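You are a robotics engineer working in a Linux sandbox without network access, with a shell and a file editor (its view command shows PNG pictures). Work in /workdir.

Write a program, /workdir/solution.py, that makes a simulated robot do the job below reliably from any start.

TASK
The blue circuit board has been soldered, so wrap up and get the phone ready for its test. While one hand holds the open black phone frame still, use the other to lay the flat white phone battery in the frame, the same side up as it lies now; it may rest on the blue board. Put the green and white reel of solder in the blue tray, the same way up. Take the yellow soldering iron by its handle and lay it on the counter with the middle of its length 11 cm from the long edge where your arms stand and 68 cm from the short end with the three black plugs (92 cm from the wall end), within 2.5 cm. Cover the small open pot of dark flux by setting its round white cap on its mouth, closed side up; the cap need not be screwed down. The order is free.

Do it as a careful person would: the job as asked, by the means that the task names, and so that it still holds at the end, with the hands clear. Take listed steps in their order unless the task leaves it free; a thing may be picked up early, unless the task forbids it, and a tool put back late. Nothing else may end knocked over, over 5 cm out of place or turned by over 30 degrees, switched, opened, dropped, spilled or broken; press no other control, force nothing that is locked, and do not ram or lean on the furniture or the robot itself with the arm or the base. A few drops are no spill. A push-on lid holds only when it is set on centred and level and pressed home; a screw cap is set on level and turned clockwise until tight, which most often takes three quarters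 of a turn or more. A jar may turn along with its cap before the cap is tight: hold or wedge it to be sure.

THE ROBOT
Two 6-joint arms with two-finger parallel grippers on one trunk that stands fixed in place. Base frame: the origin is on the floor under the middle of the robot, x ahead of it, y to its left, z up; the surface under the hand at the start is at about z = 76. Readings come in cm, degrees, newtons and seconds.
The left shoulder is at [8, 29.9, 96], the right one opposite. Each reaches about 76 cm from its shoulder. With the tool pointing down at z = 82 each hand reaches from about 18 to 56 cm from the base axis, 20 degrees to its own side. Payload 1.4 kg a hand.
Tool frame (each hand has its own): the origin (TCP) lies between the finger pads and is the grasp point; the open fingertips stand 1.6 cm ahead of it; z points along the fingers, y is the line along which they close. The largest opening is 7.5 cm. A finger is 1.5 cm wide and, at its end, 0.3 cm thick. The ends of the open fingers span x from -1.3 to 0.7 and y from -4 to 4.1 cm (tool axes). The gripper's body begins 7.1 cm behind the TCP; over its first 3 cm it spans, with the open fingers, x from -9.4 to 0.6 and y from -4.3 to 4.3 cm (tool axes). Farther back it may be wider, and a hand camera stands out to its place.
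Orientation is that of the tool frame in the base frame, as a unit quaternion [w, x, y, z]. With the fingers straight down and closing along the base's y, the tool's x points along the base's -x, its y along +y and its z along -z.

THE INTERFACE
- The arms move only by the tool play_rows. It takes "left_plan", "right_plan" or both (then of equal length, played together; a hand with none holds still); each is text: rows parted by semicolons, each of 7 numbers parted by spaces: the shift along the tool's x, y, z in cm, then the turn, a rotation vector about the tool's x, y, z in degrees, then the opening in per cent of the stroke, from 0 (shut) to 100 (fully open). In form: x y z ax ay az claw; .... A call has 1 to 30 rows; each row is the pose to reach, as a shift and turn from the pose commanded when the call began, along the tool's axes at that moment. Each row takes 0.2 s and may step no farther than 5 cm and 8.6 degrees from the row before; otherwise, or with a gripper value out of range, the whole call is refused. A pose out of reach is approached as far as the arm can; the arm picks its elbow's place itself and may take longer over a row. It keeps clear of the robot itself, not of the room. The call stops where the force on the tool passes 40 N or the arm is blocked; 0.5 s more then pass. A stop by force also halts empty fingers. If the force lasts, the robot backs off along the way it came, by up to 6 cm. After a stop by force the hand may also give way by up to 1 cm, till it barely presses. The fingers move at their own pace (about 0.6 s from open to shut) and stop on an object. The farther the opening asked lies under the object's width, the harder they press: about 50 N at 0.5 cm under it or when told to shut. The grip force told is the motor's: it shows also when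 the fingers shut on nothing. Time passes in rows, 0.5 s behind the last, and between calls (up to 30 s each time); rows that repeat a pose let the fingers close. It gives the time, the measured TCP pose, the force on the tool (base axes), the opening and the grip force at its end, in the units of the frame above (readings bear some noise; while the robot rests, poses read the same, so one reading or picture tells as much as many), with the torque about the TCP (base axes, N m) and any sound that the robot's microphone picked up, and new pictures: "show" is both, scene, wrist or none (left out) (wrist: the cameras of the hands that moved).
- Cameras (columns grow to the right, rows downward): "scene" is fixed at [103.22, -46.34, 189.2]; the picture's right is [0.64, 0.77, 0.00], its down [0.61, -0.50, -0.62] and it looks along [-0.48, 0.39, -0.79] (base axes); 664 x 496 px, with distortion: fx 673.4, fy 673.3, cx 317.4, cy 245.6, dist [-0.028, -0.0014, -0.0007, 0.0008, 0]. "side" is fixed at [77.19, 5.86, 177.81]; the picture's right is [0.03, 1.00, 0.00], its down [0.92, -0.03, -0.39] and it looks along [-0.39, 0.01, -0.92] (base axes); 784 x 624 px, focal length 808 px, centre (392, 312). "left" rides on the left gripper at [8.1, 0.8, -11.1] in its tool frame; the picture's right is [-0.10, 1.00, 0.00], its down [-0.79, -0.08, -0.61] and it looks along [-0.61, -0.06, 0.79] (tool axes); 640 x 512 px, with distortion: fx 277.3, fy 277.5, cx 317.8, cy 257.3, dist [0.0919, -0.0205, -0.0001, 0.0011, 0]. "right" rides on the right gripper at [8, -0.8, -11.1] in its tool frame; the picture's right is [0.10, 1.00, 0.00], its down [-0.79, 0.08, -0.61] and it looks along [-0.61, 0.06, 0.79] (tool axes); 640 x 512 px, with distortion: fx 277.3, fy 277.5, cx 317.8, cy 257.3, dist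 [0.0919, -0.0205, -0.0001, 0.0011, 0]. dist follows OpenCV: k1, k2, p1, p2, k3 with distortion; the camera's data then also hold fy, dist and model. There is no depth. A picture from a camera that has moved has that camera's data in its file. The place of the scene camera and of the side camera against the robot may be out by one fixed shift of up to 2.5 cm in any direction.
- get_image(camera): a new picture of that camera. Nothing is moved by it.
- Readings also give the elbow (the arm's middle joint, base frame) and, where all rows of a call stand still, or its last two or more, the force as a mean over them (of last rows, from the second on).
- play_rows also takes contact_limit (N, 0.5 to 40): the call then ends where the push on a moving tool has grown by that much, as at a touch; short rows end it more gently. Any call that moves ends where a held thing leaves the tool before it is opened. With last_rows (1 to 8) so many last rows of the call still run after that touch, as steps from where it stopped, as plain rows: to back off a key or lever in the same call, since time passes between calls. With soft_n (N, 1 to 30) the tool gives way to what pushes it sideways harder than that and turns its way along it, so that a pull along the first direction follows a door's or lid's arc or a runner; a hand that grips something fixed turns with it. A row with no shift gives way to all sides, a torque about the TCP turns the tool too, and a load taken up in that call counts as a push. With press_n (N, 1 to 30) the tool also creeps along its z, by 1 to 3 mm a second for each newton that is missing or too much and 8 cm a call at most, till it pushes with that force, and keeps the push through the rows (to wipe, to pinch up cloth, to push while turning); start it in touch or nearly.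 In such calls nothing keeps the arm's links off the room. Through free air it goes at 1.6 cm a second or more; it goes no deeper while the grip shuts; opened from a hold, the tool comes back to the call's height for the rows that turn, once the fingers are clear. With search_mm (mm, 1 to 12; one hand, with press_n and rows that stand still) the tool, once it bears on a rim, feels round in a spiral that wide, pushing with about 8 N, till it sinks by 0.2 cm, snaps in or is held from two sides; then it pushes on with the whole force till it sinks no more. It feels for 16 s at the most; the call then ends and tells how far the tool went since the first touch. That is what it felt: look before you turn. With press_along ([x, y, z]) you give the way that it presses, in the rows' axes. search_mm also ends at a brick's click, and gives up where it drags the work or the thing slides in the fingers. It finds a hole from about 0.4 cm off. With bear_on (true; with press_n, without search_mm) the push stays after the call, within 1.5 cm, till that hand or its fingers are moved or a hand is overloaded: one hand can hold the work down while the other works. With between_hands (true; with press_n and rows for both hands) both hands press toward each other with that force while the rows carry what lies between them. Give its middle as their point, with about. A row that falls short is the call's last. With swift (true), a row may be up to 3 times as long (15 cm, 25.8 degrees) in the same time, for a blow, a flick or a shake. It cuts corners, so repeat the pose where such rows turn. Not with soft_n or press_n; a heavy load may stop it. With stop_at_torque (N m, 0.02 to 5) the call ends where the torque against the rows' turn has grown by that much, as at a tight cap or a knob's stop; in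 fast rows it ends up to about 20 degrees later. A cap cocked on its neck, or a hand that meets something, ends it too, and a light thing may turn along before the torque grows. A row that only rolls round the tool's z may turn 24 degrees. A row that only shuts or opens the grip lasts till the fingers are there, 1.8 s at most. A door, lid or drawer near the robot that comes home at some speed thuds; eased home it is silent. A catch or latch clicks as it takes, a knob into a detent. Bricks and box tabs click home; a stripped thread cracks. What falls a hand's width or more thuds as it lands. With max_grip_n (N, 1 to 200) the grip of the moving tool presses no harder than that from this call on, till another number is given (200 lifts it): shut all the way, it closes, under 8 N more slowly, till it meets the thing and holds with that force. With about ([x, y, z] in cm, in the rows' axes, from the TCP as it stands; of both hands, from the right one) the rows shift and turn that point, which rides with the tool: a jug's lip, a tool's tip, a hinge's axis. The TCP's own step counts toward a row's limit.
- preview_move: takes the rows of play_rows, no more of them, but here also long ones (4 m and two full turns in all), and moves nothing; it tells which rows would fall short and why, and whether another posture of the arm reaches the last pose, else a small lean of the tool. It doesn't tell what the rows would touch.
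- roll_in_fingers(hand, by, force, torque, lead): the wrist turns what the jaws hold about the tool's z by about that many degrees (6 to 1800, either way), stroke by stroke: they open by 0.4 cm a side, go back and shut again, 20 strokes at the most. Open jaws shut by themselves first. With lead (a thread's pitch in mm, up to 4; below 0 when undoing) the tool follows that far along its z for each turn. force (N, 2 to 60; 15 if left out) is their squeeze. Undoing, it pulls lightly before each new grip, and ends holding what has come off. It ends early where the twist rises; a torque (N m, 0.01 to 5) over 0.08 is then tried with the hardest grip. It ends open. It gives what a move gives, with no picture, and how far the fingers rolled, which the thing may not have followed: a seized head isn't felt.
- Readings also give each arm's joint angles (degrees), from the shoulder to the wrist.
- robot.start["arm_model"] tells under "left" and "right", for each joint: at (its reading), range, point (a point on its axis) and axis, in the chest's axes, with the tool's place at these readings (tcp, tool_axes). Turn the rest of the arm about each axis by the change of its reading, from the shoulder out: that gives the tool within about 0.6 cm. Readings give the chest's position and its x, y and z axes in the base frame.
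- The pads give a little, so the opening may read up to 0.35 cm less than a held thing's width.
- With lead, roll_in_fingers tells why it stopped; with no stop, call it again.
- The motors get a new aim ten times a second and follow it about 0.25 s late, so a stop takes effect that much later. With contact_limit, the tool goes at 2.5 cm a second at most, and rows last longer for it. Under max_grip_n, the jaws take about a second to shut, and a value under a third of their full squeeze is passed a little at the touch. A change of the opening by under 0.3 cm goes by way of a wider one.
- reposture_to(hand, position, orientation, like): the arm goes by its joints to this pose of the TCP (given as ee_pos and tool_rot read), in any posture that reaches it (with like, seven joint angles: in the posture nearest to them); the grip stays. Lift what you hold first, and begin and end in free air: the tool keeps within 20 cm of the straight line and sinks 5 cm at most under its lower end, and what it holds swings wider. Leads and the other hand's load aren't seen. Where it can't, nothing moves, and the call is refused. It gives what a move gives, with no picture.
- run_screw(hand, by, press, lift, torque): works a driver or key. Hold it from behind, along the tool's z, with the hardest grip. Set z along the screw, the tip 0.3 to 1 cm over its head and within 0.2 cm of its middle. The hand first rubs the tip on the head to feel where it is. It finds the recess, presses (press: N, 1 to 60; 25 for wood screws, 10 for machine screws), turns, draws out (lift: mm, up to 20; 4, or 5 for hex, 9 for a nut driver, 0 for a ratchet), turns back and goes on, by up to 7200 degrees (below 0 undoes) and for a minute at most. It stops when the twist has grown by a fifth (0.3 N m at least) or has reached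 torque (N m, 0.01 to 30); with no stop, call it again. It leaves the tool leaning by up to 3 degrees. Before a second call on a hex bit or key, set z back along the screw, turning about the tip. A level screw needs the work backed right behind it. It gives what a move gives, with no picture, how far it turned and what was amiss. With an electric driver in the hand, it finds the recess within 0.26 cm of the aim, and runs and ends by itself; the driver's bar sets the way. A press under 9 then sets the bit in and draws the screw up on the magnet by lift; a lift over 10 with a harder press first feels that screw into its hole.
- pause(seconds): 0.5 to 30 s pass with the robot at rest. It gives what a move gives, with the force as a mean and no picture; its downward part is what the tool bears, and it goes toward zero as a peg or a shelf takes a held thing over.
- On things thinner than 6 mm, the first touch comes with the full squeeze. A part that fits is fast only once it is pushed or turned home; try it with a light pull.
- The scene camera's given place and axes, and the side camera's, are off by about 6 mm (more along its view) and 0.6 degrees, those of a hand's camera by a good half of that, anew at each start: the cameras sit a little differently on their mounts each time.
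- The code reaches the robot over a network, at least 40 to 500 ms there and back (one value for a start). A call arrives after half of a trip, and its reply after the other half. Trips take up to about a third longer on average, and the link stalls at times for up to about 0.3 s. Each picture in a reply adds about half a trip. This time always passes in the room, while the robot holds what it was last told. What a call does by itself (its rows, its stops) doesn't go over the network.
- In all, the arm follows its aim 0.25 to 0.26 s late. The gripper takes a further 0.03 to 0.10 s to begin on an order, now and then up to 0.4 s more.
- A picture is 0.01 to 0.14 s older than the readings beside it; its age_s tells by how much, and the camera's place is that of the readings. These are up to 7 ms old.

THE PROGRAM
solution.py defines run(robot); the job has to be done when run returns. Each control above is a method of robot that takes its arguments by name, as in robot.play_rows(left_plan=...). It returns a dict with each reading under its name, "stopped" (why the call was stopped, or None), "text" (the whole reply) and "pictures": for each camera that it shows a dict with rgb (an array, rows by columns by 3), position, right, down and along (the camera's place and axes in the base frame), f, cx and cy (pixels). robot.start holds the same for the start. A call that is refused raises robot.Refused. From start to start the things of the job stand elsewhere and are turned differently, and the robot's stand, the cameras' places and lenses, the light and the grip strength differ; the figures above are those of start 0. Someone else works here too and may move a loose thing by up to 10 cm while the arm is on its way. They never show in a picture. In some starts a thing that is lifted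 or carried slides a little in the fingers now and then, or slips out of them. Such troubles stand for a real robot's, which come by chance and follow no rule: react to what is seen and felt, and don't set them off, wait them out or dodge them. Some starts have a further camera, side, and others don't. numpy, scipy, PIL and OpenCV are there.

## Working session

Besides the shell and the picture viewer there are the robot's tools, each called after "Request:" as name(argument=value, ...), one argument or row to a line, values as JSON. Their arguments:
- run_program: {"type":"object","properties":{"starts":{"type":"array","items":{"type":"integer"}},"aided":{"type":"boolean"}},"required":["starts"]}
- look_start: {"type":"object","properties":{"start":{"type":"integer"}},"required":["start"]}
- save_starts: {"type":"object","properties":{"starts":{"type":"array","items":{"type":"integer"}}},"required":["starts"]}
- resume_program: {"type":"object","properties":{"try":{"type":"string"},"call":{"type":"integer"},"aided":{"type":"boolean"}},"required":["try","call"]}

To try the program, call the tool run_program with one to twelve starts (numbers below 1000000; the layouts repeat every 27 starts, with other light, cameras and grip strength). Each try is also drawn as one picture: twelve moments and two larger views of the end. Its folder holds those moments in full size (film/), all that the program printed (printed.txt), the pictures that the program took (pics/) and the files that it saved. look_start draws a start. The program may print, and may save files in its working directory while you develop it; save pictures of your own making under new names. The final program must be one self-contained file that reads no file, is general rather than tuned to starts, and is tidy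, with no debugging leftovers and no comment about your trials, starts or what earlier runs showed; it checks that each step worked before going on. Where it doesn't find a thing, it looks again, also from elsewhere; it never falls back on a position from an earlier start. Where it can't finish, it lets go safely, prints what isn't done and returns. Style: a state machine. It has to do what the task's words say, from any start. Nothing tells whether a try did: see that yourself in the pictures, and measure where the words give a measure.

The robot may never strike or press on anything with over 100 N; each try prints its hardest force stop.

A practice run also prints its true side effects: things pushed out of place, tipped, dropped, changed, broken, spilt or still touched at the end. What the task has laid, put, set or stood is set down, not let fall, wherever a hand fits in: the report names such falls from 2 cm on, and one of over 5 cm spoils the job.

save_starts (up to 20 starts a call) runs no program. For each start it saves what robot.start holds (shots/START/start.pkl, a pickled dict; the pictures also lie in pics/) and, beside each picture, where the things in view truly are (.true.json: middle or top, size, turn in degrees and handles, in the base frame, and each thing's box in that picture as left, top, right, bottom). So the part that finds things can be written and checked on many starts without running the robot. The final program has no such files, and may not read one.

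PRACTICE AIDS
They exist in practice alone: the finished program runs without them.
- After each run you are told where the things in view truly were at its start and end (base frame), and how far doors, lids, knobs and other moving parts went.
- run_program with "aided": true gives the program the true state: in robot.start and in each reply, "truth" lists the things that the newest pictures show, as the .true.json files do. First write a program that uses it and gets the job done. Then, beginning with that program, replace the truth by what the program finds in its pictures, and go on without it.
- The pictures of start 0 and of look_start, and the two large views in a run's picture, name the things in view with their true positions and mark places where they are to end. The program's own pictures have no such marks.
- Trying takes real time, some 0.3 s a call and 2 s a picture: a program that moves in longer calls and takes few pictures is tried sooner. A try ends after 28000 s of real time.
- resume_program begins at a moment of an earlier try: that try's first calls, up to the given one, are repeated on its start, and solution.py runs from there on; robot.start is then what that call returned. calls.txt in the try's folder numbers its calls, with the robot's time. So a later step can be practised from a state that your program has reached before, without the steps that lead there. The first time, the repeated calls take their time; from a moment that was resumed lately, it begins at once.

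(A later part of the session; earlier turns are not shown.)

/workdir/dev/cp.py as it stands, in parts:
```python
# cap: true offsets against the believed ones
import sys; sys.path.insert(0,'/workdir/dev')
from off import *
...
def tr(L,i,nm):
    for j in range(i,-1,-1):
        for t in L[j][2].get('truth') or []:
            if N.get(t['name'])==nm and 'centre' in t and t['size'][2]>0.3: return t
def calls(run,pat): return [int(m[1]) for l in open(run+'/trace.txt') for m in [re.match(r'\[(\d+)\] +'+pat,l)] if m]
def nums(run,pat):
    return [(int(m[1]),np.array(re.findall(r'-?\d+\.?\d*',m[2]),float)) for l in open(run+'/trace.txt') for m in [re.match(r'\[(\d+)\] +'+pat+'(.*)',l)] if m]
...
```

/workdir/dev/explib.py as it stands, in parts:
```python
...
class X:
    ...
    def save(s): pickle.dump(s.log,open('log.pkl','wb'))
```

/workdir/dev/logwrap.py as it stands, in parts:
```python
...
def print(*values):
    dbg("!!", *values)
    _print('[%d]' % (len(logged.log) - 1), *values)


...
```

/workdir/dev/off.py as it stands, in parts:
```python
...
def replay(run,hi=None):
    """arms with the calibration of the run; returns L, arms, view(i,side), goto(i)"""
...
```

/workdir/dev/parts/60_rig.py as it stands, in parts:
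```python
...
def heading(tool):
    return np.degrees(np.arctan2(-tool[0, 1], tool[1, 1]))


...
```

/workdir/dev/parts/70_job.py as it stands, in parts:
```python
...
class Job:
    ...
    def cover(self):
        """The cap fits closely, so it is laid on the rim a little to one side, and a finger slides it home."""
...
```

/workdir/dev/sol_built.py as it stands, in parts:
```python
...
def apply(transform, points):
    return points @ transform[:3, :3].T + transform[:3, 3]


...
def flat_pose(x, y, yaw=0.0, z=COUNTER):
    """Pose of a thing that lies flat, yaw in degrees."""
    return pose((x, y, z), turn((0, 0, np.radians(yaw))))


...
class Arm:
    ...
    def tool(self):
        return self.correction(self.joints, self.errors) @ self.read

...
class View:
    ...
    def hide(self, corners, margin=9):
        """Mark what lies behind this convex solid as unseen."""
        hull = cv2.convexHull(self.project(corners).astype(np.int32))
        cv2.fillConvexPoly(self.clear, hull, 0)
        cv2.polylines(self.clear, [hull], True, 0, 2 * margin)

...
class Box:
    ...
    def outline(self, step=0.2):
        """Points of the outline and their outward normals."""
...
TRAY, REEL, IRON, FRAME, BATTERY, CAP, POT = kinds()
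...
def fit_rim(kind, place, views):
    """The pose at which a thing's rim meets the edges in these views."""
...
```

Request:
run_program(
  starts=[1,2,3,4,5,6,9,11,12,13,15,16],
  aided=true,
)

```text
start 1: the program ran to its end; ended at 101 s after 71 calls; force stops 0; side effects: none; picture: runs/012_start1/film.png
truly, at the start (base frame, cm): phone frame middle [44.5, 13.5, 76.3], turned -92.0 degrees; white phone battery middle [41.9, 27.9, 76.3], turned -134.0 degrees; solder reel middle [44.5, -34.3, 77.5], turned -101.0 degrees; blue parts tray top [40.5, -17.0, 76.3], turned -90.0 degrees; yellow soldering iron middle [53.3, 5.1, 77.1], turned 121.0 degrees; repair counter top [49.0, 18.0, 76.0], turned -90.0 degrees; white flux pot cap middle [39.8, 39.0, 76.5], turned -90.0 degrees; small flux pot middle [53.7, 31.0, 78.3], turned -82.0 degrees; yellow cord middle [41.9, 34.0, 76.7]; blue circuit board middle [45.1, 14.9, 76.4], turned -94.0 degrees; blue parts tray middle [40.5, -17.0, 76.8], turned -90.0 degrees; tiny port board middle [49.3, 16.3, 76.1], turned -90.0 degrees; green precision screwdriver middle [48.0, 38.2, 76.6], turned -25.0 degrees; black speaker module middle [53.5, 21.8, 76.2], turned -77.0 degrees; metal shield plate middle [50.2, -12.5, 76.5], turned -128.0 degrees; green charging board middle [55.2, 23.7, 76.1], turned -58.0 degrees
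truly, at the end (base frame, cm): phone frame middle [44.5, 13.5, 76.3], turned -92.0 degrees; white phone battery middle [41.9, 27.9, 76.3], turned -134.0 degrees; solder reel middle [44.5, -34.3, 77.5], turned -101.0 degrees; blue parts tray top [40.5, -17.0, 76.3], turned -90.0 degrees; yellow soldering iron middle [53.3, 5.1, 77.1], turned 121.0 degrees; repair counter top [49.0, 18.0, 76.0], turned -90.0 degrees; white flux pot cap middle [53.8, 30.7, 80.7], turned -93.0 degrees; small flux pot middle [53.8, 30.7, 78.3], turned -83.0 degrees; black speaker module middle [53.5, 21.8, 76.2], turned -77.0 degrees; green charging board middle [55.2, 23.7, 76.1], turned -58.0 degrees; burnt flux crumb middle [57.0, 22.7, 76.1], turned -70.0 degrees; burnt flux crumb middle [48.2, 28.2, 76.1], turned -90.0 degrees; burnt brown sponge middle [57.0, 19.1, 77.0]; brass wool middle [61.2, 19.1, 78.5], turned -88.0 degrees; black antenna cover middle [60.5, 26.1, 76.2], turned -117.0 degrees; grey iron stand middle [62.6, 19.3, 79.9], turned -88.0 degrees
truly, parts that move: warmer key slides from 0 (shut) to 2 (open) mm: -0 at the start, -0 to -0 on the way, -0 at the end

start 2: the program ran to its end; ended at 124 s after 67 calls; force stops 0; side effects: none; picture: runs/012_start2/film.png
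truly, at the start (base frame, cm): phone frame middle [49.5, 13.5, 76.3], turned -92.0 degrees; white phone battery middle [47.5, 26.1, 76.3], turned 16.0 degrees; solder reel middle [46.7, -42.7, 77.5], turned -72.0 degrees; blue parts tray top [45.5, -17.0, 76.3], turned -90.0 degrees; yellow soldering iron middle [58.3, 5.1, 77.1], turned 121.0 degrees; repair counter top [54.0, 18.0, 76.0], turned -90.0 degrees; white flux pot cap middle [44.8, 39.0, 76.5], turned -90.0 degrees; small flux pot middle [57.2, 28.1, 78.3], turned 16.0 degrees; yellow cord middle [46.9, 34.0, 76.7]; blue circuit board middle [50.1, 14.9, 76.4], turned -94.0 degrees; blue parts tray middle [45.5, -17.0, 76.8], turned -90.0 degrees; tiny port board middle [54.3, 16.3, 76.1], turned -90.0 degrees; green precision screwdriver middle [53.0, 38.2, 76.6], turned -25.0 degrees; black speaker module middle [58.5, 21.8, 76.2], turned -77.0 degrees; green charging board middle [60.2, 23.7, 76.1], turned -58.0 degrees; metal shield plate middle [55.2, -12.5, 76.5], turned -128.0 degrees
truly, at the end (base frame, cm): phone frame middle [49.5, 13.5, 76.3], turned -92.0 degrees; white phone battery middle [47.5, 26.1, 76.3], turned 16.0 degrees; solder reel middle [46.7, -42.7, 77.5], turned -72.0 degrees; blue parts tray top [45.5, -17.0, 76.3], turned -90.0 degrees; yellow soldering iron middle [58.3, 5.1, 77.1], turned 121.0 degrees; repair counter top [54.0, 18.0, 76.0], turned -90.0 degrees; white flux pot cap middle [57.4, 27.7, 80.7], turned -111.0 degrees; small flux pot middle [57.4, 27.7, 78.3], turned 15.0 degrees; black speaker module middle [58.5, 21.8, 76.2], turned -77.0 degrees; burnt flux crumb middle [53.2, 28.2, 76.1], turned -90.0 degrees; tiny port board middle [54.3, 16.3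, 76.1], turned -90.0 degrees; green charging board middle [60.2, 23.7, 76.1], turned -58.0 degrees; blue circuit board middle [50.1, 14.9, 76.4], turned -94.0 degrees; burnt brown sponge middle [62.0, 19.1, 77.0]; burnt flux crumb middle [57.5, 13.4, 76.1], turned -75.0 degrees; brass wool middle [66.2, 19.1, 78.5], turned -88.0 degrees
truly, parts that move: warmer key slides from 0 (shut) to 2 (open) mm: -0 at the start, -0 to -0 on the way, -0 at the end

start 3: the program ran to its end; ended at 115 s after 69 calls; force stops 0; side effects: none; picture: runs/012_start3/film.png
truly, at the start (base frame, cm): phone frame middle [54.5, 13.5, 76.3], turned -92.0 degrees; white phone battery middle [52.2, 26.9, 76.3], turned -153.0 degrees; solder reel middle [50.0, -31.0, 77.5], turned -39.0 degrees; blue parts tray top [50.5, -17.0, 76.3], turned -90.0 degrees; yellow soldering iron middle [63.3, 5.1, 77.1], turned 121.0 degrees; repair counter top [59.0, 18.0, 76.0], turned -90.0 degrees; white flux pot cap middle [49.8, 39.0, 76.5], turned -90.0 degrees; small flux pot middle [61.3, 30.6, 78.3], turned -13.0 degrees; blue parts tray middle [50.5, -17.0, 76.8], turned -90.0 degrees; blue circuit board middle [55.1, 14.9, 76.4], turned -94.0 degrees; yellow cord middle [51.9, 34.0, 76.7]; tiny port board middle [59.3, 16.3, 76.1], turned -90.0 degrees; metal shield plate middle [60.2, -12.5, 76.5], turned -128.0 degrees; black speaker module middle [63.5, 21.8, 76.2], turned -77.0 degrees; green precision screwdriver middle [58.0, 38.2, 76.6], turned -25.0 degrees; glass screen guard middle [61.7, -12.0, 76.1], turned -151.0 degrees
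truly, at the end (base frame, cm): phone frame middle [54.5, 13.5, 76.3], turned -92.0 degrees; white phone battery middle [52.2, 26.9, 76.3], turned -153.0 degrees; solder reel middle [50.0, -31.0, 77.5], turned -39.0 degrees; blue parts tray top [50.5, -17.0, 76.3], turned -90.0 degrees; yellow soldering iron middle [63.3, 5.1, 77.1], turned 121.0 degrees; repair counter top [59.0, 18.0, 76.0], turned -90.0 degrees; white flux pot cap middle [61.3, 30.3, 80.7], turned -76.0 degrees; small flux pot middle [61.3, 30.3, 78.3], turned -18.0 degrees; black speaker module middle [63.5, 21.8, 76.2], turned -77.0 degrees; tiny port board middle [59.3, 16.3, 76.1], turned -90.0 degrees; yellow cord middle [51.9, 34.0, 76.7]; blue circuit board middle [55.1, 14.9, 76.4], turned -94.0 degrees; green charging board middle [65.2, 23.7, 76.1], turned -58.0 degrees; burnt brown sponge middle [67.0, 19.1, 77.0]; green precision screwdriver middle [58.0, 38.2, 76.6], turned -25.0 degrees; brass wool middle [71.2, 19.1, 78.5], turned -88.0 degrees
truly, parts that move: warmer key slides from 0 (shut) to 2 (open) mm: -0 at the start, -0 to -0 on the way, -0 at the end

start 4: the program ran to its end; ended at 112 s after 71 calls; force stops 0; side effects: none; picture: runs/012_start4/film.png
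truly, at the start (base frame, cm): phone frame middle [54.5, 18.5, 76.3], turned -92.0 degrees; white phone battery middle [50.1, 31.8, 76.3], turned -9.0 degrees; solder reel middle [52.3, -34.1, 77.5], turned -119.0 degrees; blue parts tray top [50.5, -12.0, 76.3], turned -90.0 degrees; yellow soldering iron middle [63.3, 10.1, 77.1], turned 121.0 degrees; repair counter top [59.0, 23.0, 76.0], turned -90.0 degrees; white flux pot cap middle [49.8, 44.0, 76.5], turned -90.0 degrees; small flux pot middle [60.5, 33.5, 78.3], turned -1.0 degrees; blue parts tray middle [50.5, -12.0, 76.8], turned -90.0 degrees; warmer key middle [68.7, -30.2, 81.6], slid to -0.0 (shut 0.0, open 0.2); steel pry rod middle [65.8, -20.5, 76.3], turned -108.0 degrees; metal shield plate middle [60.2, -7.5, 76.5], turned -128.0 degrees; blue bench cloth middle [55.8, -56.2, 76.1], its own corners [[47.4, -48.4, 76.1], [48.1, -64.1, 76.2], [63.8, -63.8, 76.1], [63.1, -48.1, 76.2]], 100% lying open; screen warmer middle [71.2, -39.5, 79.3], turned -90.0 degrees; glass screen guard middle [61.7, -7.0, 76.1], turned -151.0 degrees; black back cover middle [62.4, -7.1, 76.3], turned -128.0 degrees
truly, at the end (base frame, cm): phone frame middle [54.5, 18.5, 76.3], turned -92.0 degrees; white phone battery middle [50.1, 31.8, 76.3], turned -9.0 degrees; solder reel middle [52.3, -34.1, 77.5], turned -119.0 degrees; blue parts tray top [50.5, -12.0, 76.3], turned -90.0 degrees; yellow soldering iron middle [63.3, 10.1, 77.1], turned 121.0 degrees; repair counter top [59.0, 23.0, 76.0], turned -90.0 degrees; white flux pot cap middle [60.5, 33.4, 80.7], turned -91.0 degrees; small flux pot middle [60.5, 33.4, 78.3], turned -1.0 degrees; burnt flux crumb middle [58.2, 33.2, 76.1], turned -90.0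 degrees; black speaker module middle [63.5, 26.8, 76.2], turned -77.0 degrees; tiny port board middle [59.3, 21.4, 76.1], turned -90.0 degrees; blue circuit board middle [55.1, 19.9, 76.4], turned -94.0 degrees; green charging board middle [65.2, 28.7, 76.1], turned -58.0 degrees; burnt brown sponge middle [67.0, 24.1, 77.0]; yellow cord middle [51.8, 39.0, 76.7]; brass wool middle [71.2, 24.1, 78.5], turned -88.0 degrees
truly, parts that move: warmer key slides from 0 (shut) to 2 (open) mm: -0 at the start, -0 to -0 on the way, -0 at the end

start 5: the program ran to its end; ended at 97 s after 66 calls; force stops 0; side effects: none; picture: runs/012_start5/film.png
truly, at the start (base frame, cm): phone frame middle [49.5, 18.5, 76.3], turned -92.0 degrees; white phone battery middle [45.3, 33.1, 76.3], turned 168.0 degrees; solder reel middle [51.7, -26.3, 77.5], turned -91.0 degrees; blue parts tray top [45.5, -12.0, 76.3], turned -90.0 degrees; yellow soldering iron middle [58.3, 10.1, 77.1], turned 121.0 degrees; repair counter top [54.0, 23.0, 76.0], turned -90.0 degrees; white flux pot cap middle [44.8, 44.0, 76.5], turned -90.0 degrees; small flux pot middle [50.6, 35.4, 78.3], turned -8.0 degrees; yellow cord middle [46.9, 39.0, 76.7]; blue parts tray middle [45.5, -12.0, 76.8], turned -90.0 degrees; blue circuit board middle [50.1, 19.9, 76.4], turned -94.0 degrees; tiny port board middle [54.3, 21.3, 76.1], turned -90.0 degrees; green precision screwdriver middle [53.0, 43.2, 76.6], turned -25.0 degrees; black speaker module middle [58.5, 26.8, 76.2], turned -77.0 degrees; metal shield plate middle [55.2, -7.5, 76.5], turned -128.0 degrees; green charging board middle [60.2, 28.7, 76.1], turned -58.0 degrees
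truly, at the end (base frame, cm): phone frame middle [49.5, 18.5, 76.3], turned -92.0 degrees; white phone battery middle [45.3, 33.1, 76.3], turned 168.0 degrees; solder reel middle [51.7, -26.3, 77.5], turned -91.0 degrees; blue parts tray top [45.5, -12.0, 76.3], turned -90.0 degrees; yellow soldering iron middle [58.3, 10.1, 77.1], turned 121.0 degrees; repair counter top [54.0, 23.0, 76.0], turned -90.0 degrees; white flux pot cap middle [50.6, 35.4, 80.7], turned -97.0 degrees; small flux pot middle [50.6, 35.4, 78.3], turned -8.0 degrees; black speaker module middle [58.5, 26.8, 76.2], turned -77.0 degrees; tiny port board middle [54.3, 21.3, 76.1], turned -90.0 degrees; green charging board middle [60.2, 28.7, 76.1], turned -58.0 degrees; blue circuit board middle [50.1, 19.9, 76.4], turned -94.0 degrees; yellow cord middle [46.9, 39.0, 76.7]; burnt brown sponge middle [62.0, 24.1, 77.0]; burnt flux crumb middle [57.5, 18.4, 76.1], turned -75.0 degrees; green precision screwdriver middle [53.0, 43.2, 76.6], turned -25.0 degrees
truly, parts that move: warmer key slides from 0 (shut) to 2 (open) mm: -0 at the start, -0 to -0 on the way, -0 at the end

start 6: the program ran to its end; ended at 126 s after 68 calls; force stops 0; side effects: none; picture: runs/012_start6/film.png
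truly, at the start (base frame, cm): phone frame middle [44.5, 13.5, 76.3], turned -92.0 degrees; white phone battery middle [43.4, 27.0, 76.3], turned -10.0 degrees; solder reel middle [46.2, -42.9, 77.5], turned 107.0 degrees; blue parts tray top [40.5, -17.0, 76.3], turned -90.0 degrees; yellow soldering iron middle [53.3, 5.1, 77.1], turned 121.0 degrees; repair counter top [49.0, 18.0, 76.0], turned -90.0 degrees; white flux pot cap middle [39.8, 39.0, 76.5], turned -90.0 degrees; small flux pot middle [54.3, 30.8, 78.3], turned -11.0 degrees; blue parts tray middle [40.5, -17.0, 76.8], turned -90.0 degrees; blue circuit board middle [45.1, 14.9, 76.4], turned -94.0 degrees; tiny port board middle [49.3, 16.3, 76.1], turned -90.0 degrees; yellow cord middle [41.9, 34.0, 76.7]; metal shield plate middle [50.2, -12.5, 76.5], turned -128.0 degrees; black speaker module middle [53.5, 21.8, 76.2], turned -77.0 degrees; glass screen guard middle [51.7, -12.0, 76.1], turned -151.0 degrees; black back cover middle [52.4, -12.1, 76.3], turned -128.0 degrees
truly, at the end (base frame, cm): phone frame middle [44.5, 13.5, 76.3], turned -92.0 degrees; white phone battery middle [43.4, 27.0, 76.3], turned -10.0 degrees; solder reel middle [46.2, -42.9, 77.5], turned 107.0 degrees; blue parts tray top [40.5, -17.0, 76.3], turned -90.0 degrees; yellow soldering iron middle [53.3, 5.1, 77.1], turned 121.0 degrees; repair counter top [49.0, 18.0, 76.0], turned -90.0 degrees; white flux pot cap middle [54.4, 30.4, 80.7], turned -117.0 degrees; small flux pot middle [54.4, 30.4, 78.3], turned -11.0 degrees; black speaker module middle [53.5, 21.8, 76.2], turned -77.0 degrees; green charging board middle [55.2, 23.7, 76.1], turned -58.0 degrees; burnt flux crumb middle [48.2, 28.2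, 76.1], turned -90.0 degrees; burnt brown sponge middle [57.0, 19.1, 77.0]; brass wool middle [61.2, 19.1, 78.5], turned -88.0 degrees; black antenna cover middle [60.5, 26.1, 76.2], turned -117.0 degrees; tiny port board middle [49.3, 16.3, 76.1], turned -90.0 degrees; grey iron stand middle [62.6, 19.3, 79.9], turned -88.0 degrees
truly, parts that move: warmer key slides from 0 (shut) to 2 (open) mm: -0 at the start, -0 to -0 on the way, -0 at the end

start 9: the program ran to its end; ended at 112 s after 67 calls; force stops 0; side effects: none; picture: runs/012_start9/film.png
truly, at the start (base frame, cm): phone frame middle [49.5, 13.5, 76.3], turned -92.0 degrees; white phone battery middle [44.6, 26.5, 76.5], turned 61.0 degrees; solder reel middle [50.4, -34.0, 77.5], turned 7.0 degrees; blue parts tray top [45.5, -17.0, 76.3], turned -90.0 degrees; yellow soldering iron middle [58.3, 5.1, 77.1], turned 121.0 degrees; repair counter top [54.0, 18.0, 76.0], turned -90.0 degrees; white flux pot cap middle [44.8, 39.0, 76.5], turned -90.0 degrees; small flux pot middle [58.4, 31.6, 78.3], turned -102.0 degrees; blue parts tray middle [45.5, -17.0, 76.8], turned -90.0 degrees; blue circuit board middle [50.1, 14.9, 76.4], turned -94.0 degrees; yellow cord middle [46.9, 34.0, 76.7]; tiny port board middle [54.3, 16.4, 76.1], turned -90.0 degrees; metal shield plate middle [55.2, -12.5, 76.5], turned -128.0 degrees; black speaker module middle [58.5, 21.8, 76.2], turned -77.0 degrees; glass screen guard middle [56.7, -12.0, 76.1], turned -151.0 degrees; green precision screwdriver middle [53.0, 38.2, 76.6], turned -25.0 degrees
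truly, at the end (base frame, cm): phone frame middle [49.5, 13.5, 76.3], turned -92.0 degrees; white phone battery middle [44.6, 26.5, 76.5], turned 61.0 degrees; solder reel middle [50.4, -34.0, 77.5], turned 7.0 degrees; blue parts tray top [45.5, -17.0, 76.3], turned -90.0 degrees; yellow soldering iron middle [58.3, 5.1, 77.1], turned 121.0 degrees; repair counter top [54.0, 18.0, 76.0], turned -90.0 degrees; white flux pot cap middle [58.5, 31.5, 80.7], turned -123.0 degrees; small flux pot middle [58.5, 31.5, 78.3], turned -103.0 degrees; black speaker module middle [58.5, 21.8, 76.2], turned -77.0 degrees; burnt flux crumb middle [53.2, 28.2, 76.1], turned -90.0 degrees; green charging board middle [60.2, 23.7, 76.1], turned -58.0 degrees; burnt brown sponge middle [62.0, 19.1, 77.0]; black antenna cover middle [65.5, 26.1, 76.2], turned -117.0 degrees; brass wool middle [66.2, 19.1, 78.5], turned -88.0 degrees; tiny port board middle [54.3, 16.4, 76.1], turned -90.0 degrees; grey iron stand middle [67.6, 19.4, 79.9], turned -88.0 degrees
truly, parts that move: warmer key slides from 0 (shut) to 2 (open) mm: -0 at the start, -0 to -0 on the way, -0 at the end

start 11: the program ran to its end; ended at 107 s after 70 calls; force stops 0; side effects: none; picture: runs/012_start11/film.png
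truly, at the start (base frame, cm): phone frame middle [54.5, 13.5, 76.3], turned -92.0 degrees; white phone battery middle [52.1, 28.0, 76.3], turned -166.0 degrees; solder reel middle [59.9, -42.1, 77.5], turned 33.0 degrees; blue parts tray top [50.5, -17.0, 76.3], turned -90.0 degrees; yellow soldering iron middle [63.3, 5.1, 77.1], turned 121.0 degrees; repair counter top [59.0, 18.0, 76.0], turned -90.0 degrees; white flux pot cap middle [49.8, 39.0, 76.5], turned -90.0 degrees; small flux pot middle [61.6, 28.2, 78.3], turned 33.0 degrees; yellow cord middle [51.9, 34.0, 76.7]; blue circuit board middle [55.1, 14.9, 76.4], turned -94.0 degrees; blue parts tray middle [50.5, -17.0, 76.8], turned -90.0 degrees; tiny port board middle [59.3, 16.3, 76.1], turned -90.0 degrees; green precision screwdriver middle [58.0, 38.2, 76.6], turned -25.0 degrees; black speaker module middle [63.5, 21.8, 76.2], turned -77.0 degrees; metal shield plate middle [60.2, -12.5, 76.5], turned -128.0 degrees; green charging board middle [65.2, 23.7, 76.1], turned -58.0 degrees
truly, at the end (base frame, cm): phone frame middle [54.5, 13.5, 76.3], turned -92.0 degrees; white phone battery middle [52.1, 28.0, 76.3], turned -166.0 degrees; solder reel middle [59.9, -42.1, 77.5], turned 33.0 degrees; blue parts tray top [50.5, -17.0, 76.3], turned -90.0 degrees; yellow soldering iron middle [63.3, 5.1, 77.1], turned 121.0 degrees; repair counter top [59.0, 18.0, 76.0], turned -90.0 degrees; white flux pot cap middle [61.6, 28.1, 80.7], turned -69.0 degrees; small flux pot middle [61.6, 28.1, 78.3], turned 32.0 degrees; blue circuit board middle [55.1, 14.9, 76.4], turned -94.0 degrees; tiny port board middle [59.3, 16.3, 76.1], turned -90.0 degrees; black speaker module middle [63.5, 21.8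, 76.2], turned -77.0 degrees; yellow cord middle [51.9, 34.0, 76.7]; green charging board middle [65.2, 23.7, 76.1], turned -58.0 degrees; burnt brown sponge middle [67.0, 19.1, 77.0]; brass wool middle [71.2, 19.1, 78.5], turned -88.0 degrees; green precision screwdriver middle [58.0, 38.2, 76.6], turned -25.0 degrees
truly, parts that move: warmer key slides from 0 (shut) to 2 (open) mm: -0 at the start, -0 to -0 on the way, -0 at the end

start 12: the program ran to its end; ended at 103 s after 66 calls; force stops 0; side effects: none; picture: runs/012_start12/film.png
truly, at the start (base frame, cm): phone frame middle [54.5, 13.5, 76.3], turned -92.0 degrees; white phone battery middle [51.2, 28.0, 76.3], turned 29.0 degrees; solder reel middle [51.1, -34.5, 77.5], turned -146.0 degrees; blue parts tray top [50.5, -17.0, 76.3], turned -90.0 degrees; yellow soldering iron middle [63.3, 5.1, 77.1], turned 121.0 degrees; repair counter top [59.0, 18.0, 76.0], turned -90.0 degrees; white flux pot cap middle [49.8, 39.0, 76.5], turned -90.0 degrees; small flux pot middle [62.2, 29.6, 78.3], turned 43.0 degrees; blue parts tray middle [50.5, -17.0, 76.8], turned -90.0 degrees; blue circuit board middle [55.1, 14.9, 76.4], turned -94.0 degrees; yellow cord middle [51.9, 33.9, 76.7]; tiny port board middle [59.3, 16.3, 76.1], turned -90.0 degrees; metal shield plate middle [60.2, -12.5, 76.5], turned -128.0 degrees; green precision screwdriver middle [58.0, 38.2, 76.6], turned -25.0 degrees; black speaker module middle [63.5, 21.8, 76.2], turned -77.0 degrees; glass screen guard middle [61.7, -12.0, 76.1], turned -151.0 degrees
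truly, at the end (base frame, cm): phone frame middle [54.5, 13.5, 76.3], turned -92.0 degrees; white phone battery middle [51.2, 28.0, 76.3], turned 29.0 degrees; solder reel middle [51.1, -34.5, 77.5], turned -146.0 degrees; blue parts tray top [50.5, -17.0, 76.3], turned -90.0 degrees; yellow soldering iron middle [63.3, 5.1, 77.1], turned 121.0 degrees; repair counter top [59.0, 18.0, 76.0], turned -90.0 degrees; white flux pot cap middle [65.3, 32.7, 77.4], turned -14.0 degrees; small flux pot middle [62.2, 29.6, 78.3], turned 43.0 degrees; burnt flux crumb middle [58.2, 28.2, 76.1], turned -90.0 degrees; black speaker module middle [63.5, 21.8, 76.2], turned -77.0 degrees; green charging board middle [65.2, 23.7, 76.1], turned -58.0 degrees; tiny port board middle [59.3, 16.3, 76.1], turned -90.0 degrees; burnt brown sponge middle [67.0, 19.1, 77.0]; blue circuit board middle [55.1, 14.9, 76.4], turned -94.0 degrees; brass wool middle [71.2, 19.1, 78.5], turned -88.0 degrees; yellow cord middle [51.9, 33.9, 76.7]
truly, parts that move: warmer key slides from 0 (shut) to 2 (open) mm: -0 at the start, -0 to -0 on the way, -0 at the end

start 13: the program ran to its end; ended at 105 s after 70 calls; force stops 0; side effects: none; picture: runs/012_start13/film.png
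truly, at the start (base frame, cm): phone frame middle [49.5, 13.5, 76.3], turned -92.0 degrees; white phone battery middle [45.6, 29.7, 76.3], turned -26.0 degrees; solder reel middle [54.0, -30.6, 77.5], turned -179.0 degrees; blue parts tray top [45.5, -17.0, 76.3], turned -90.0 degrees; yellow soldering iron middle [58.3, 5.1, 77.1], turned 121.0 degrees; repair counter top [54.0, 18.0, 76.0], turned -90.0 degrees; white flux pot cap middle [44.8, 39.0, 76.5], turned -90.0 degrees; small flux pot middle [58.7, 30.4, 78.3], turned -83.0 degrees; blue circuit board middle [50.1, 14.9, 76.4], turned -94.0 degrees; blue parts tray middle [45.5, -17.0, 76.8], turned -90.0 degrees; yellow cord middle [46.9, 33.9, 76.7]; tiny port board middle [54.3, 16.3, 76.1], turned -90.0 degrees; metal shield plate middle [55.2, -12.5, 76.5], turned -128.0 degrees; black speaker module middle [58.5, 21.8, 76.2], turned -77.0 degrees; glass screen guard middle [56.7, -12.0, 76.1], turned -151.0 degrees; black back cover middle [57.4, -12.1, 76.3], turned -128.0 degrees
truly, at the end (base frame, cm): phone frame middle [49.5, 13.5, 76.3], turned -92.0 degrees; white phone battery middle [45.6, 29.7, 76.3], turned -26.0 degrees; solder reel middle [54.0, -30.6, 77.5], turned -179.0 degrees; blue parts tray top [45.5, -17.0, 76.3], turned -90.0 degrees; yellow soldering iron middle [58.3, 5.1, 77.1], turned 121.0 degrees; repair counter top [54.0, 18.0, 76.0], turned -90.0 degrees; white flux pot cap middle [58.7, 30.3, 80.7], turned -116.0 degrees; small flux pot middle [58.7, 30.3, 78.3], turned -83.0 degrees; burnt flux crumb middle [53.2, 28.2, 76.1], turned -90.0 degrees; black speaker module middle [58.5, 21.8, 76.2], turned -77.0 degrees; green charging board middle [60.2, 23.7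, 76.1], turned -58.0 degrees; tiny port board middle [54.3, 16.3, 76.1], turned -90.0 degrees; burnt brown sponge middle [62.0, 19.1, 77.0]; blue circuit board middle [50.1, 14.9, 76.4], turned -94.0 degrees; brass wool middle [66.2, 19.1, 78.5], turned -88.0 degrees; black antenna cover middle [65.5, 26.1, 76.2], turned -117.0 degrees
truly, parts that move: warmer key slides from 0 (shut) to 2 (open) mm: -0 at the start, -0 to -0 on the way, -0 at the end

start 15: the program ran to its end; ended at 103 s after 69 calls; force stops 0; side effects: none; picture: runs/012_start15/film.png
truly, at the start (base frame, cm): phone frame middle [49.5, 13.5, 76.3], turned -92.0 degrees; white phone battery middle [44.6, 26.9, 76.5], turned -73.0 degrees; solder reel middle [45.8, -34.9, 77.5], turned 5.0 degrees; blue parts tray top [45.5, -17.0, 76.3], turned -90.0 degrees; yellow soldering iron middle [58.3, 5.1, 77.1], turned 121.0 degrees; repair counter top [54.0, 18.0, 76.0], turned -90.0 degrees; white flux pot cap middle [44.8, 39.0, 76.5], turned -90.0 degrees; small flux pot middle [59.6, 30.6, 78.3], turned 148.0 degrees; yellow cord middle [46.9, 34.0, 76.7]; blue circuit board middle [50.1, 14.9, 76.4], turned -94.0 degrees; blue parts tray middle [45.5, -17.0, 76.8], turned -90.0 degrees; tiny port board middle [54.3, 16.3, 76.1], turned -90.0 degrees; green precision screwdriver middle [53.0, 38.2, 76.6], turned -25.0 degrees; black speaker module middle [58.5, 21.8, 76.2], turned -77.0 degrees; green charging board middle [60.2, 23.7, 76.1], turned -58.0 degrees; metal shield plate middle [55.2, -12.5, 76.5], turned -128.0 degrees
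truly, at the end (base frame, cm): phone frame middle [49.5, 13.5, 76.3], turned -92.0 degrees; white phone battery middle [44.6, 26.9, 76.5], turned -73.0 degrees; solder reel middle [45.8, -34.9, 77.5], turned 5.0 degrees; blue parts tray top [45.5, -17.0, 76.3], turned -90.0 degrees; yellow soldering iron middle [58.3, 5.1, 77.1], turned 121.0 degrees; repair counter top [54.0, 18.0, 76.0], turned -90.0 degrees; white flux pot cap middle [59.9, 30.5, 80.9], turned -116.0 degrees; small flux pot middle [59.7, 30.5, 78.3], turned 148.0 degrees; black speaker module middle [58.5, 21.8, 76.2], turned -77.0 degrees; burnt flux crumb middle [53.2, 28.2, 76.1], turned -90.0 degrees; green charging board middle [60.2, 23.7, 76.1], turned -58.0 degrees; burnt brown sponge middle [62.0, 19.1, 77.0]; tiny port board middle [54.3, 16.3, 76.1], turned -90.0 degrees; brass wool middle [66.2, 19.1, 78.5], turned -88.0 degrees; black antenna cover middle [65.5, 26.1, 76.2], turned -117.0 degrees; blue circuit board middle [50.1, 14.9, 76.4], turned -94.0 degrees
truly, parts that move: warmer key slides from 0 (shut) to 2 (open) mm: -0 at the start, -0 to -0 on the way, -0 at the end

start 16: the program ran to its end; ended at 131 s after 67 calls; force stops 0; side effects: none; picture: runs/012_start16/film.png
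truly, at the start (base frame, cm): phone frame middle [49.5, 13.5, 76.3], turned -92.0 degrees; white phone battery middle [47.4, 26.7, 76.3], turned 175.0 degrees; solder reel middle [43.9, -45.0, 77.5], turned -34.0 degrees; blue parts tray top [45.5, -17.0, 76.3], turned -90.0 degrees; yellow soldering iron middle [58.3, 5.1, 77.1], turned 121.0 degrees; repair counter top [54.0, 18.0, 76.0], turned -90.0 degrees; white flux pot cap middle [44.8, 39.0, 76.5], turned -90.0 degrees; small flux pot middle [57.5, 30.7, 78.3], turned 46.0 degrees; blue circuit board middle [50.1, 14.9, 76.4], turned -94.0 degrees; blue parts tray middle [45.5, -17.0, 76.8], turned -90.0 degrees; yellow cord middle [46.9, 34.0, 76.7]; tiny port board middle [54.3, 16.4, 76.1], turned -90.0 degrees; metal shield plate middle [55.2, -12.5, 76.5], turned -128.0 degrees; black speaker module middle [58.5, 21.8, 76.2], turned -77.0 degrees; glass screen guard middle [56.7, -12.0, 76.1], turned -151.0 degrees; black back cover middle [57.4, -12.1, 76.3], turned -128.0 degrees
truly, at the end (base frame, cm): phone frame middle [49.5, 13.5, 76.3], turned -92.0 degrees; white phone battery middle [47.4, 26.7, 76.3], turned 175.0 degrees; solder reel middle [43.9, -45.0, 77.5], turned -34.0 degrees; blue parts tray top [45.5, -17.0, 76.3], turned -90.0 degrees; yellow soldering iron middle [58.3, 5.1, 77.1], turned 121.0 degrees; repair counter top [54.0, 18.0, 76.0], turned -90.0 degrees; white flux pot cap middle [57.4, 30.5, 80.7], turned -92.0 degrees; small flux pot middle [57.4, 30.5, 78.3], turned 45.0 degrees; black speaker module middle [58.5, 21.8, 76.2], turned -77.0 degrees; burnt flux crumb middle [53.2, 28.2, 76.1], turned -90.0 degrees; green charging board middle [60.2, 23.7, 76.1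], turned -58.0 degrees; burnt brown sponge middle [62.0, 19.1, 77.0]; tiny port board middle [54.3, 16.4, 76.1], turned -90.0 degrees; brass wool middle [66.2, 19.1, 78.5], turned -88.0 degrees; black antenna cover middle [65.5, 26.1, 76.2], turned -117.0 degrees; blue circuit board middle [50.1, 14.9, 76.4], turned -94.0 degrees
truly, parts that move: warmer key slides from 0 (shut) to 2 (open) mm: -0 at the start, -0 to -0 on the way, -0 at the end
```

```bash
cd /workdir; cat > dev/cq.py <<'E'
# cap trace: truth against the pot per call from cover on
import sys; sys.path.insert(0,'/workdir/dev')
from cp import *
full=sys.argv[1]=='-f'
for run in sys.argv[1+full:]:
    L,arms,view,goto=replay(run);a=arms['left']
    s=calls(run,'cover cap')[0];n=nums(run,'nudge');tp=np.array(tr(L,s,'pot')['centre']);goto(s);h=np.radians(heading(a.tool));R=np.array([[np.cos(h),np.sin(h),0],[-np.sin(h),np.cos(h),0],[0,0,1]])
    line=run[5:]+' ';g=0
    for i in range(s,min(len(L),s+(30 if full else 22))):
        goto(i);c,p=tr(L,i,'cap'),tr(L,i,'pot');cc=np.array(c['centre']);pp=np.array(p['centre'])
        txt=f"[{i} g{a.gap:.1f} cap{(R@(cc-np.r_[pp[:2],80.7])).round(1)+0} t{c['tilt']} pot{(R@(pp-tp))[:2].round(1)+0} t{p['tilt']}]"
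        if full: print(txt,a.tool[:3,3])
        elif i>s and abs(a.gap-g)>0.3:
            line+=(last if g<3.5 else '')+txt
        last=txt;g=a.gap
    print(line.replace('  ',' ').replace('[ ','['))
E
python3 dev/cq.py runs/012_* | cut -c1-260; sed -n '/locate cap/,$p' runs/012_start12/trace.txt | cut -c1-150
```

```text
[19] locate cap
[23]    find cap 0.06 [61.98 27.4  80.23] 0.00
[23]    find pot 0.80 [61.17 29.3  76.07] 0.00
[27]    find cap 0.09 [55.13 23.98 80.22] 0.00
[27]    find cap 0.86 [48.39 38.8  76.01] 0.00
[27] approach cap
[27]    plan 0.25 heading -20.00 -20.00 lean 28.00 roll [0. 0.] width 3.45 offset -0.00 goal [61.17 29.3  80.27] 0.00
[30]    confirm cap 0.22 [ 0.21 -0.06] 0
[30] grasp cap
[31]       lower [ 0.06 -0.03  3.54] lag 0.00 ang 0.51
[32]       lower [0.1  0.01 2.69] lag 0.00 ang 0.56
[33]       lower [-0.11 -0.04  1.63] lag 0.00 ang 0.37
[34]       lower [-0.11  0.03  1.17] lag 0.00 ang 0.37
[35]       lower [0.07 0.03 0.92] lag 0.00 ang 0.28
[36]       lower [ 0.08 -0.02  0.73] lag 0.00 ang 0.28
[37]       lower [-0.19 -0.01  0.26] lag 0.00 ang 0.56
[38]       lower [-0.19  0.03  0.23] lag 0.27 ang 0.45
[39]       lower [-0.18  0.    0.17] lag 0.51 ang 0.45
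[40]       lower [-0.16  0.    0.16] lag 0.80 ang 0.44
[40]    height 0.16
[42]    gap 3.38
[42] lift cap
[43]       rise [ 0.02 -0.04  0.06]
[44]       rise [0.01 0.   0.13]
[45]       rise [-0.01 -0.02  0.18]
[46]       rise [-0.23 -0.06  0.67]
[47]       rise [-0.23 -0.06  7.09]
[47] carry cap
[49]    confirm pot 0.45 [-0.16 -0.23] 0
[49] _cover_once cap
[50]       lower [ 0.2  -0.03  3.66] lag 0.00 ang 0.95
[51]       lower [ 0.15 -0.08  2.72] lag 0.00 ang 0.36
[52]       lower [ 0.07 -0.07  1.81] lag 0.00 ang 0.22
[53]       lower [ 0.03 -0.02  1.14] lag 0.00 ang 0.36
[54]       lower [ 0.01 -0.05  0.89] lag 0.00 ang 0.27
[56]       lower [-0.13  0.1  -0.47] lag 0.00 ang 0.55
[56]    nudge [ 0.36 -0.45  0.35]
[59]       rise [-0.07 -0.01  0.02]
[60]       rise [-0.38 -0.02  0.17]
[61]       rise [-0.01  0.    0.84]
[62]       rise [0.17 0.02 4.23]
[66]    find cap 0.05 [62.17 27.45 80.21] 0.00
[66]    find cap 0.23 [70.31 30.37 75.99] 0.00Traceback (most recent call last):
  File "/workdir/dev/cq.py", line 7, in <module>
    s=calls(run,'cover cap')[0];n=nums(run,'nudge');tp=np.array(tr(L,s,'pot')['centre']);goto(s);h=np.radians(heading(a.tool));R=np.array([[np.cos(h),np.sin(h),0],[-np.sin(h),np.cos(h),0],[0,0,1]])
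      ~~~~~~~~~~~~~~~~~~~~~~^^^
IndexError: list index out of range
```

```bash
cd /workdir; sed -i "s/calls(run,'cover cap')/calls(run,'_?cover(?:_once)? cap')/" dev/cq.py; python3 dev/cq.py runs/012_* | cut -c1-250;  python3 dev/cq.py -f runs/012_start12 | sed -n 4,14p; grep -h nudge runs/012_*/trace.txt | tr '\n' ' '
```

```text
012_start1 [55 g3.4 cap[0. 0.2 0.9] t0 pot[0. 0.] t0][56 g5.9 cap[0.2 0.5 0.2] t21 pot[0. 0.] t0][61 g4.1 cap[0. 0. 0.] t0 pot[0.2 -0.2] t0][62 g5.3 cap[0. 0. 0.] t0 pot[0.2 -0.2] t0][68 g7.5 cap[0. 0. 0.] t0 pot[0.2 -0.2] t0]
012_start11 [55 g3.4 cap[0.1 0.3 0.6] t0 pot[0. 0.] t0][56 g5.9 cap[0.1 0.3 0.3] t12 pot[0. 0.] t0][60 g4.1 cap[0. 0. 0.] t0 pot[0. -0.1] t0][61 g5.3 cap[0. 0. 0.] t0 pot[0. -0.1] t0][67 g7.5 cap[0. 0. 0.] t0 pot[0. -0.1] t0]
012_start12 [54 g3.4 cap[0.3 0.4 0.8] t0 pot[0. 0.] t0][55 g5.9 cap[1.8 4. -3.3] t142 pot[0. 0.] t0][57 g4.0 cap[1.8 4. -3.3] t142 pot[0. 0.] t0][58 g5.2 cap[1.8 4. -3.3] t142 pot[0. 0.] t0][63 g7.5 cap[1.8 4. -3.3] t142 pot[0. 0.] t0]
012_start13 [55 g3.3 cap[0.1 0.2 0.6] t1 pot[0. 0.] t0][56 g5.9 cap[0.1 0.2 0.3] t11 pot[0. 0.] t0][60 g4.5 cap[0. 0. 0.] t0 pot[0. -0.1] t0][61 g5.7 cap[0. 0. 0.] t0 pot[0. -0.1] t0][67 g7.5 cap[0. 0. 0.] t0 pot[0. -0.1] t0]
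012_start15 [55 g3.3 cap[0.2 0. 0.5] t0 pot[0.1 0. ] t0][56 g5.9 cap[0.3 0. 0.2] t14 pot[0.1 0. ] t0][59 g4.1 cap[0.2 -0.1 0.2] t13 pot[0.1 -0.1] t0][60 g5.2 cap[0.2 -0.1 0.2] t13 pot[0.1 -0.1] t0][66 g7.4 cap[0.2 -0.1 0.2] t13 pot[0.1 -0.1] t0]
012_start16 [55 g3.4 cap[0.2 0.2 0.5] t0 pot[0. 0.] t0][56 g5.9 cap[0.1 0.3 0.2] t12 pot[0. 0.] t0][58 g3.8 cap[0. 0. 0.] t0 pot[0. -0.2] t0][59 g5.0 cap[0. 0. 0.] t0 pot[0. -0.2] t0][64 g7.5 cap[0. 0. 0.] t0 pot[0. -0.2] t0]
012_start2 [53 g3.4 cap[0. 0.1 0.6] t1 pot[0. 0.] t0][54 g5.9 cap[0. 0. 0.] t0 pot[0. 0.] t0][57 g4.2 cap[0. 0. 0.] t0 pot[0. -0.4] t0][58 g5.5 cap[0. 0. 0.] t0 pot[0. -0.4] t0][64 g7.5 cap[0. 0. 0.] t0 pot[0. -0.4] t0]
012_start3 [54 g3.4 cap[0.1 0.4 0.5] t0 pot[0. 0.] t0][55 g5.8 cap[0.2 0.5 0.2] t21 pot[0. -0.2] t0][59 g4.0 cap[0. 0. 0.] t0 pot[0. -0.3] t0][60 g5.2 cap[0. 0. 0.] t0 pot[0. -0.3] t0][66 g7.5 cap[0. 0. 0.] t0 pot[0. -0.3] t0]
012_start4 [55 g3.4 cap[0. 0.2 0.9] t0 pot[0. 0.] t0][56 g5.8 cap[0.1 0.4 0.3] t12 pot[0. 0.] t0][61 g4.2 cap[0. -0.1 0. ] t0 pot[0. -0.1] t0][62 g5.4 cap[0. 0. 0.] t0 pot[0. -0.1] t0][68 g7.5 cap[0. 0. 0.] t0 pot[0. -0.1] t0]
012_start5 [54 g3.4 cap[0.2 0.2 0.5] t0 pot[0. 0.] t0][55 g5.8 cap[0.3 0.3 0.3] t11 pot[0. 0.] t0][57 g3.5 cap[0.1 -0.1 0.1] t2 pot[-0.1 -0.1] t2][57 g3.5 cap[0.1 -0.1 0.1] t2 pot[-0.1 -0.1] t2][58 g4.7 cap[0. 0. 0.] t0 pot[0. 0.] t0][63 g7.5 cap[0. 
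012_start6 [53 g3.4 cap[0.2 0.2 0.7] t0 pot[0. 0.] t0][54 g5.9 cap[0.2 0.2 0.3] t11 pot[0. 0.] t0][58 g4.4 cap[0. 0. 0.] t0 pot[0. -0.4] t0][59 g5.6 cap[0. 0. 0.] t0 pot[0. -0.4] t0][65 g7.5 cap[0. 0. 0.] t0 pot[0. -0.4] t0]
012_start9 [55 g3.4 cap[0.3 0.1 0.5] t1 pot[0. 0.] t0][56 g5.9 cap[0.3 0.2 0.3] t12 pot[0. 0.] t0][58 g3.6 cap[0. 0. 0.] t0 pot[0.1 -0.1] t0][59 g4.8 cap[0. 0. 0.] t0 pot[0.1 -0.1] t0][64 g7.5 cap[0. 0. 0.] t0 pot[0.1 -0.1] t0]
[52 g3.4 cap[0.3 0.4 1.7] t0 pot[0. 0.] t0] [60.88 29.69 83.94]
[53 g3.4 cap[0.3 0.4 1.1] t0 pot[0. 0.] t0] [60.83 29.74 83.27]
[54 g3.4 cap[0.3 0.4 0.8] t0 pot[0. 0.] t0] [60.82 29.71 83.02]
[55 g5.9 cap[ 1.8  4.  -3.3] t142 pot[0. 0.] t0] [60.61 29.75 82.58]
[56 g5.9 cap[ 1.8  4.  -3.3] t142 pot[0. 0.] t0] [60.4  29.11 81.66]
[57 g4.0 cap[ 1.8  4.  -3.3] t142 pot[0. 0.] t0] [60.41 29.09 81.64]
[58 g5.2 cap[ 1.8  4.  -3.3] t142 pot[0. 0.] t0] [60.42 29.06 81.64]
[59 g5.2 cap[ 1.8  4.  -3.3] t142 pot[0. 0.] t0] [60.35 29.05 81.67]
[60 g5.2 cap[ 1.8  4.  -3.3] t142 pot[0. 0.] t0] [60.04 29.04 81.81]
[61 g5.2 cap[ 1.8  4.  -3.3] t142 pot[0. 0.] t0] [60.41 29.06 82.48]
[62 g5.2 cap[ 1.8  4.  -3.3] t142 pot[0. 0.] t0] [60.58 29.08 85.87]
[60]    nudge [ 0.13 -0.49  0.16] [59]    nudge [-0.02 -0.5   0.02] [56]    nudge [ 0.36 -0.45  0.35] [59]    nudge [-0.07 -0.66  0.08] [58]    nudge [ 0.46 -0.48  0.19] [57]    nudge [ 0.29 -0.32  0.17] [56]    nudge [-0.02 -0.59  0.07] [58]    nudge [-0.14 -0.45  0.11] [60]    nudge [ 0.34 -0.52  0.3 ] [56]    nudge [ 0.32 -0.13  0.  ] [57]    nudge [ 0.01 -0.61  0.34] [57]    nudge [ 0.38 -0.26 -0.03] 
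```

```bash
cd /workdir; cat > dev/cr.py <<'E'
# what predicts the cap's true offset over the pot?
import sys; sys.path.insert(0,'/workdir/dev')
from cp import *
rows=[]
for run in sys.argv[1:]:
    L,arms,view,goto=replay(run);a=arms['left']
    g=calls(run,'grasp cap')[0];l=calls(run,'lift cap')[0];s=calls(run,'(?:_?cover(?:_once)?|set_down) cap')[0]
    cap=[v for c,v in nums(run,'find cap') if c<=g][-1][1:4];pot=[v for c,v in nums(run,'find pot') if c<=g][-1][1:4]
    goto(l);h1=a.tool;R1=flat_pose(0,0,heading(h1))[:3,:3].T
    ih=np.linalg.inv(h1)@flat_pose(*cap[:2],0,cap[2]);ih[1,3]-=apply(ih,np.array([0,0,.47]))[1]
    tipz=apply(h1,np.array([0.6,0,1.6]))[2]
    v=view(s,'l');R=flat_pose(0,0,heading(a.tool))[:3,:3].T
    held=a.tool@ih;seen=fit_rim(CAP,held,[v]);dc=R@(seen-held)[:3,3]
    v.hide(apply(held,np.array([(*xy,z) for xy in CAP.body.outline(0.5)[0] for z in (0,.95)])),3)
    P=flat_pose(*pot[:2],0,pot[2]);dp=R@(fit_rim(POT,P,[v])-P)[:3,3]
    e=[]
    for i in range(s+1,s+8):
        goto(i);c,p=tr(L,i,'cap'),tr(L,i,'pot')
        if a.gap>3.6 or c['centre'][2]<81.25: break
        b=apply(a.tool@ih,np.array([0,0,.47]))-np.r_[pot[:2],pot[2]+4.7]
        e.append(R@(np.array(c['centre'])-np.r_[p['centre'][:2],80.7]-b))
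    e=np.mean(e[-3:],0);cc=nums(run,'confirm cap')[0][1][1:3]
    rows.append(np.r_[e,dp[:2],dc[:2],(R1@np.r_[cc,0])[:2],tipz-76,cap[2]-76,pot[2]-76]);print(run[5:].ljust(12),rows[-1])
rows=np.array(rows);print('cols: err xyz | pot xy | held cap xy | confirm cap xy | tip z, cap z, pot z');print('mean        ',rows.mean(0));print('sd          ',rows.std(0));print(np.corrcoef(rows.T)[:3])
np.save('dev/cr.npy',rows)
E
python3 dev/cr.py runs/011_* runs/012_*
```

```text
011_start0   [ 0.    0.12  0.1   0.05 -0.08  0.54  0.07  0.08  0.06  0.34  0.07  0.19]
011_start1   [-0.07  0.11  0.07  0.14 -0.09  0.29 -0.04  0.17  0.08  0.2  -0.07  0.04]
011_start10  [ 0.06  0.09 -0.05  0.05 -0.13  0.1  -0.03  0.1   0.09  0.29  0.09  0.17]
011_start14  [ 0.14  0.05  0.01 -0.03 -0.11  0.1  -0.04  0.18 -0.06  0.06 -0.24  0.05]
011_start3   [ 0.08  0.06  0.06  0.03 -0.09  0.2  -0.06  0.12  0.04  0.38  0.12  0.23]
011_start5   [ 0.13 -0.02  0.13  0.14 -0.04  0.51 -0.09  0.45  0.1   0.26 -0.11  0.03]
011_start7   [ 0.07  0.13  0.07  0.04 -0.14  0.31 -0.03  0.02  0.05  0.29  0.11  0.2 ]
011_start8   [-0.02  0.08  0.08 -0.05 -0.06  0.02  0.08  0.04  0.05  0.4   0.13  0.18]
012_start1   [-0.02 -0.01  0.05  0.2  -0.12  0.47 -0.17  0.26  0.06  0.12 -0.19 -0.01]
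012_start11  [ 0.05  0.03 -0.04  0.04 -0.06  0.09 -0.    0.15 -0.01  0.07  0.    0.16]
012_start12  [ 0.22  0.15 -0.04 -0.07 -0.26  0.39 -0.15  0.22  0.02  0.18  0.01  0.07]
012_start13  [ 0.19 -0.15  0.02 -0.03 -0.11  0.27 -0.05  0.27  0.04  0.09 -0.05  0.08]
012_start15  [ 0.16 -0.27 -0.15  0.03 -0.08  0.28 -0.07  0.3   0.05  0.22  0.02 -0.05]
012_start16  [ 0.18 -0.11 -0.14  0.15 -0.1   0.3  -0.12  0.21  0.07  0.15  0.06 -0.01]
012_start2   [ 0.23 -0.21 -0.03 -0.04 -0.1   0.35 -0.11  0.29  0.05  0.26  0.02  0.1 ]
012_start3   [ 0.14  0.02 -0.11  0.04 -0.12 -0.    0.09  0.04  0.09  0.39  0.21  0.19]
012_start4   [ 0.06 -0.08  0.02 -0.05 -0.06  0.01 -0.03  0.09  0.02  0.45  0.24  0.29]
012_start5   [ 0.24 -0.21  0.13  0.14 -0.05 -0.53  0.07  0.47  0.13  0.25 -0.11  0.07]
012_start6   [ 0.21 -0.19 -0.09  0.07 -0.11  0.19 -0.04  0.25  0.04  0.16  0.02  0.06]
012_start9   [ 0.22  0.08 -0.41 -0.02 -0.02 -0.28  0.09  0.35  0.12 -0.01 -0.09 -0.12]
cols: err xyz | pot xy | held cap xy | confirm cap xy | tip z, cap z, pot z
mean         [ 0.11 -0.02 -0.02  0.04 -0.1   0.18 -0.03  0.2   0.05  0.23  0.01  0.1 ]
sd           [0.09 0.13 0.12 0.08 0.05 0.25 0.08 0.13 0.04 0.12 0.12 0.1 ]
[[ 1.   -0.53 -0.45 -0.25 -0.1  -0.31 -0.05  0.58  0.09 -0.33 -0.15 -0.39]
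 [-0.53  1.    0.09 -0.12 -0.29  0.15  0.17 -0.54 -0.08  0.07  0.08  0.27]
 [-0.45  0.09  1.    0.26 -0.07  0.29 -0.14 -0.12 -0.14  0.47 -0.03  0.51]]
```

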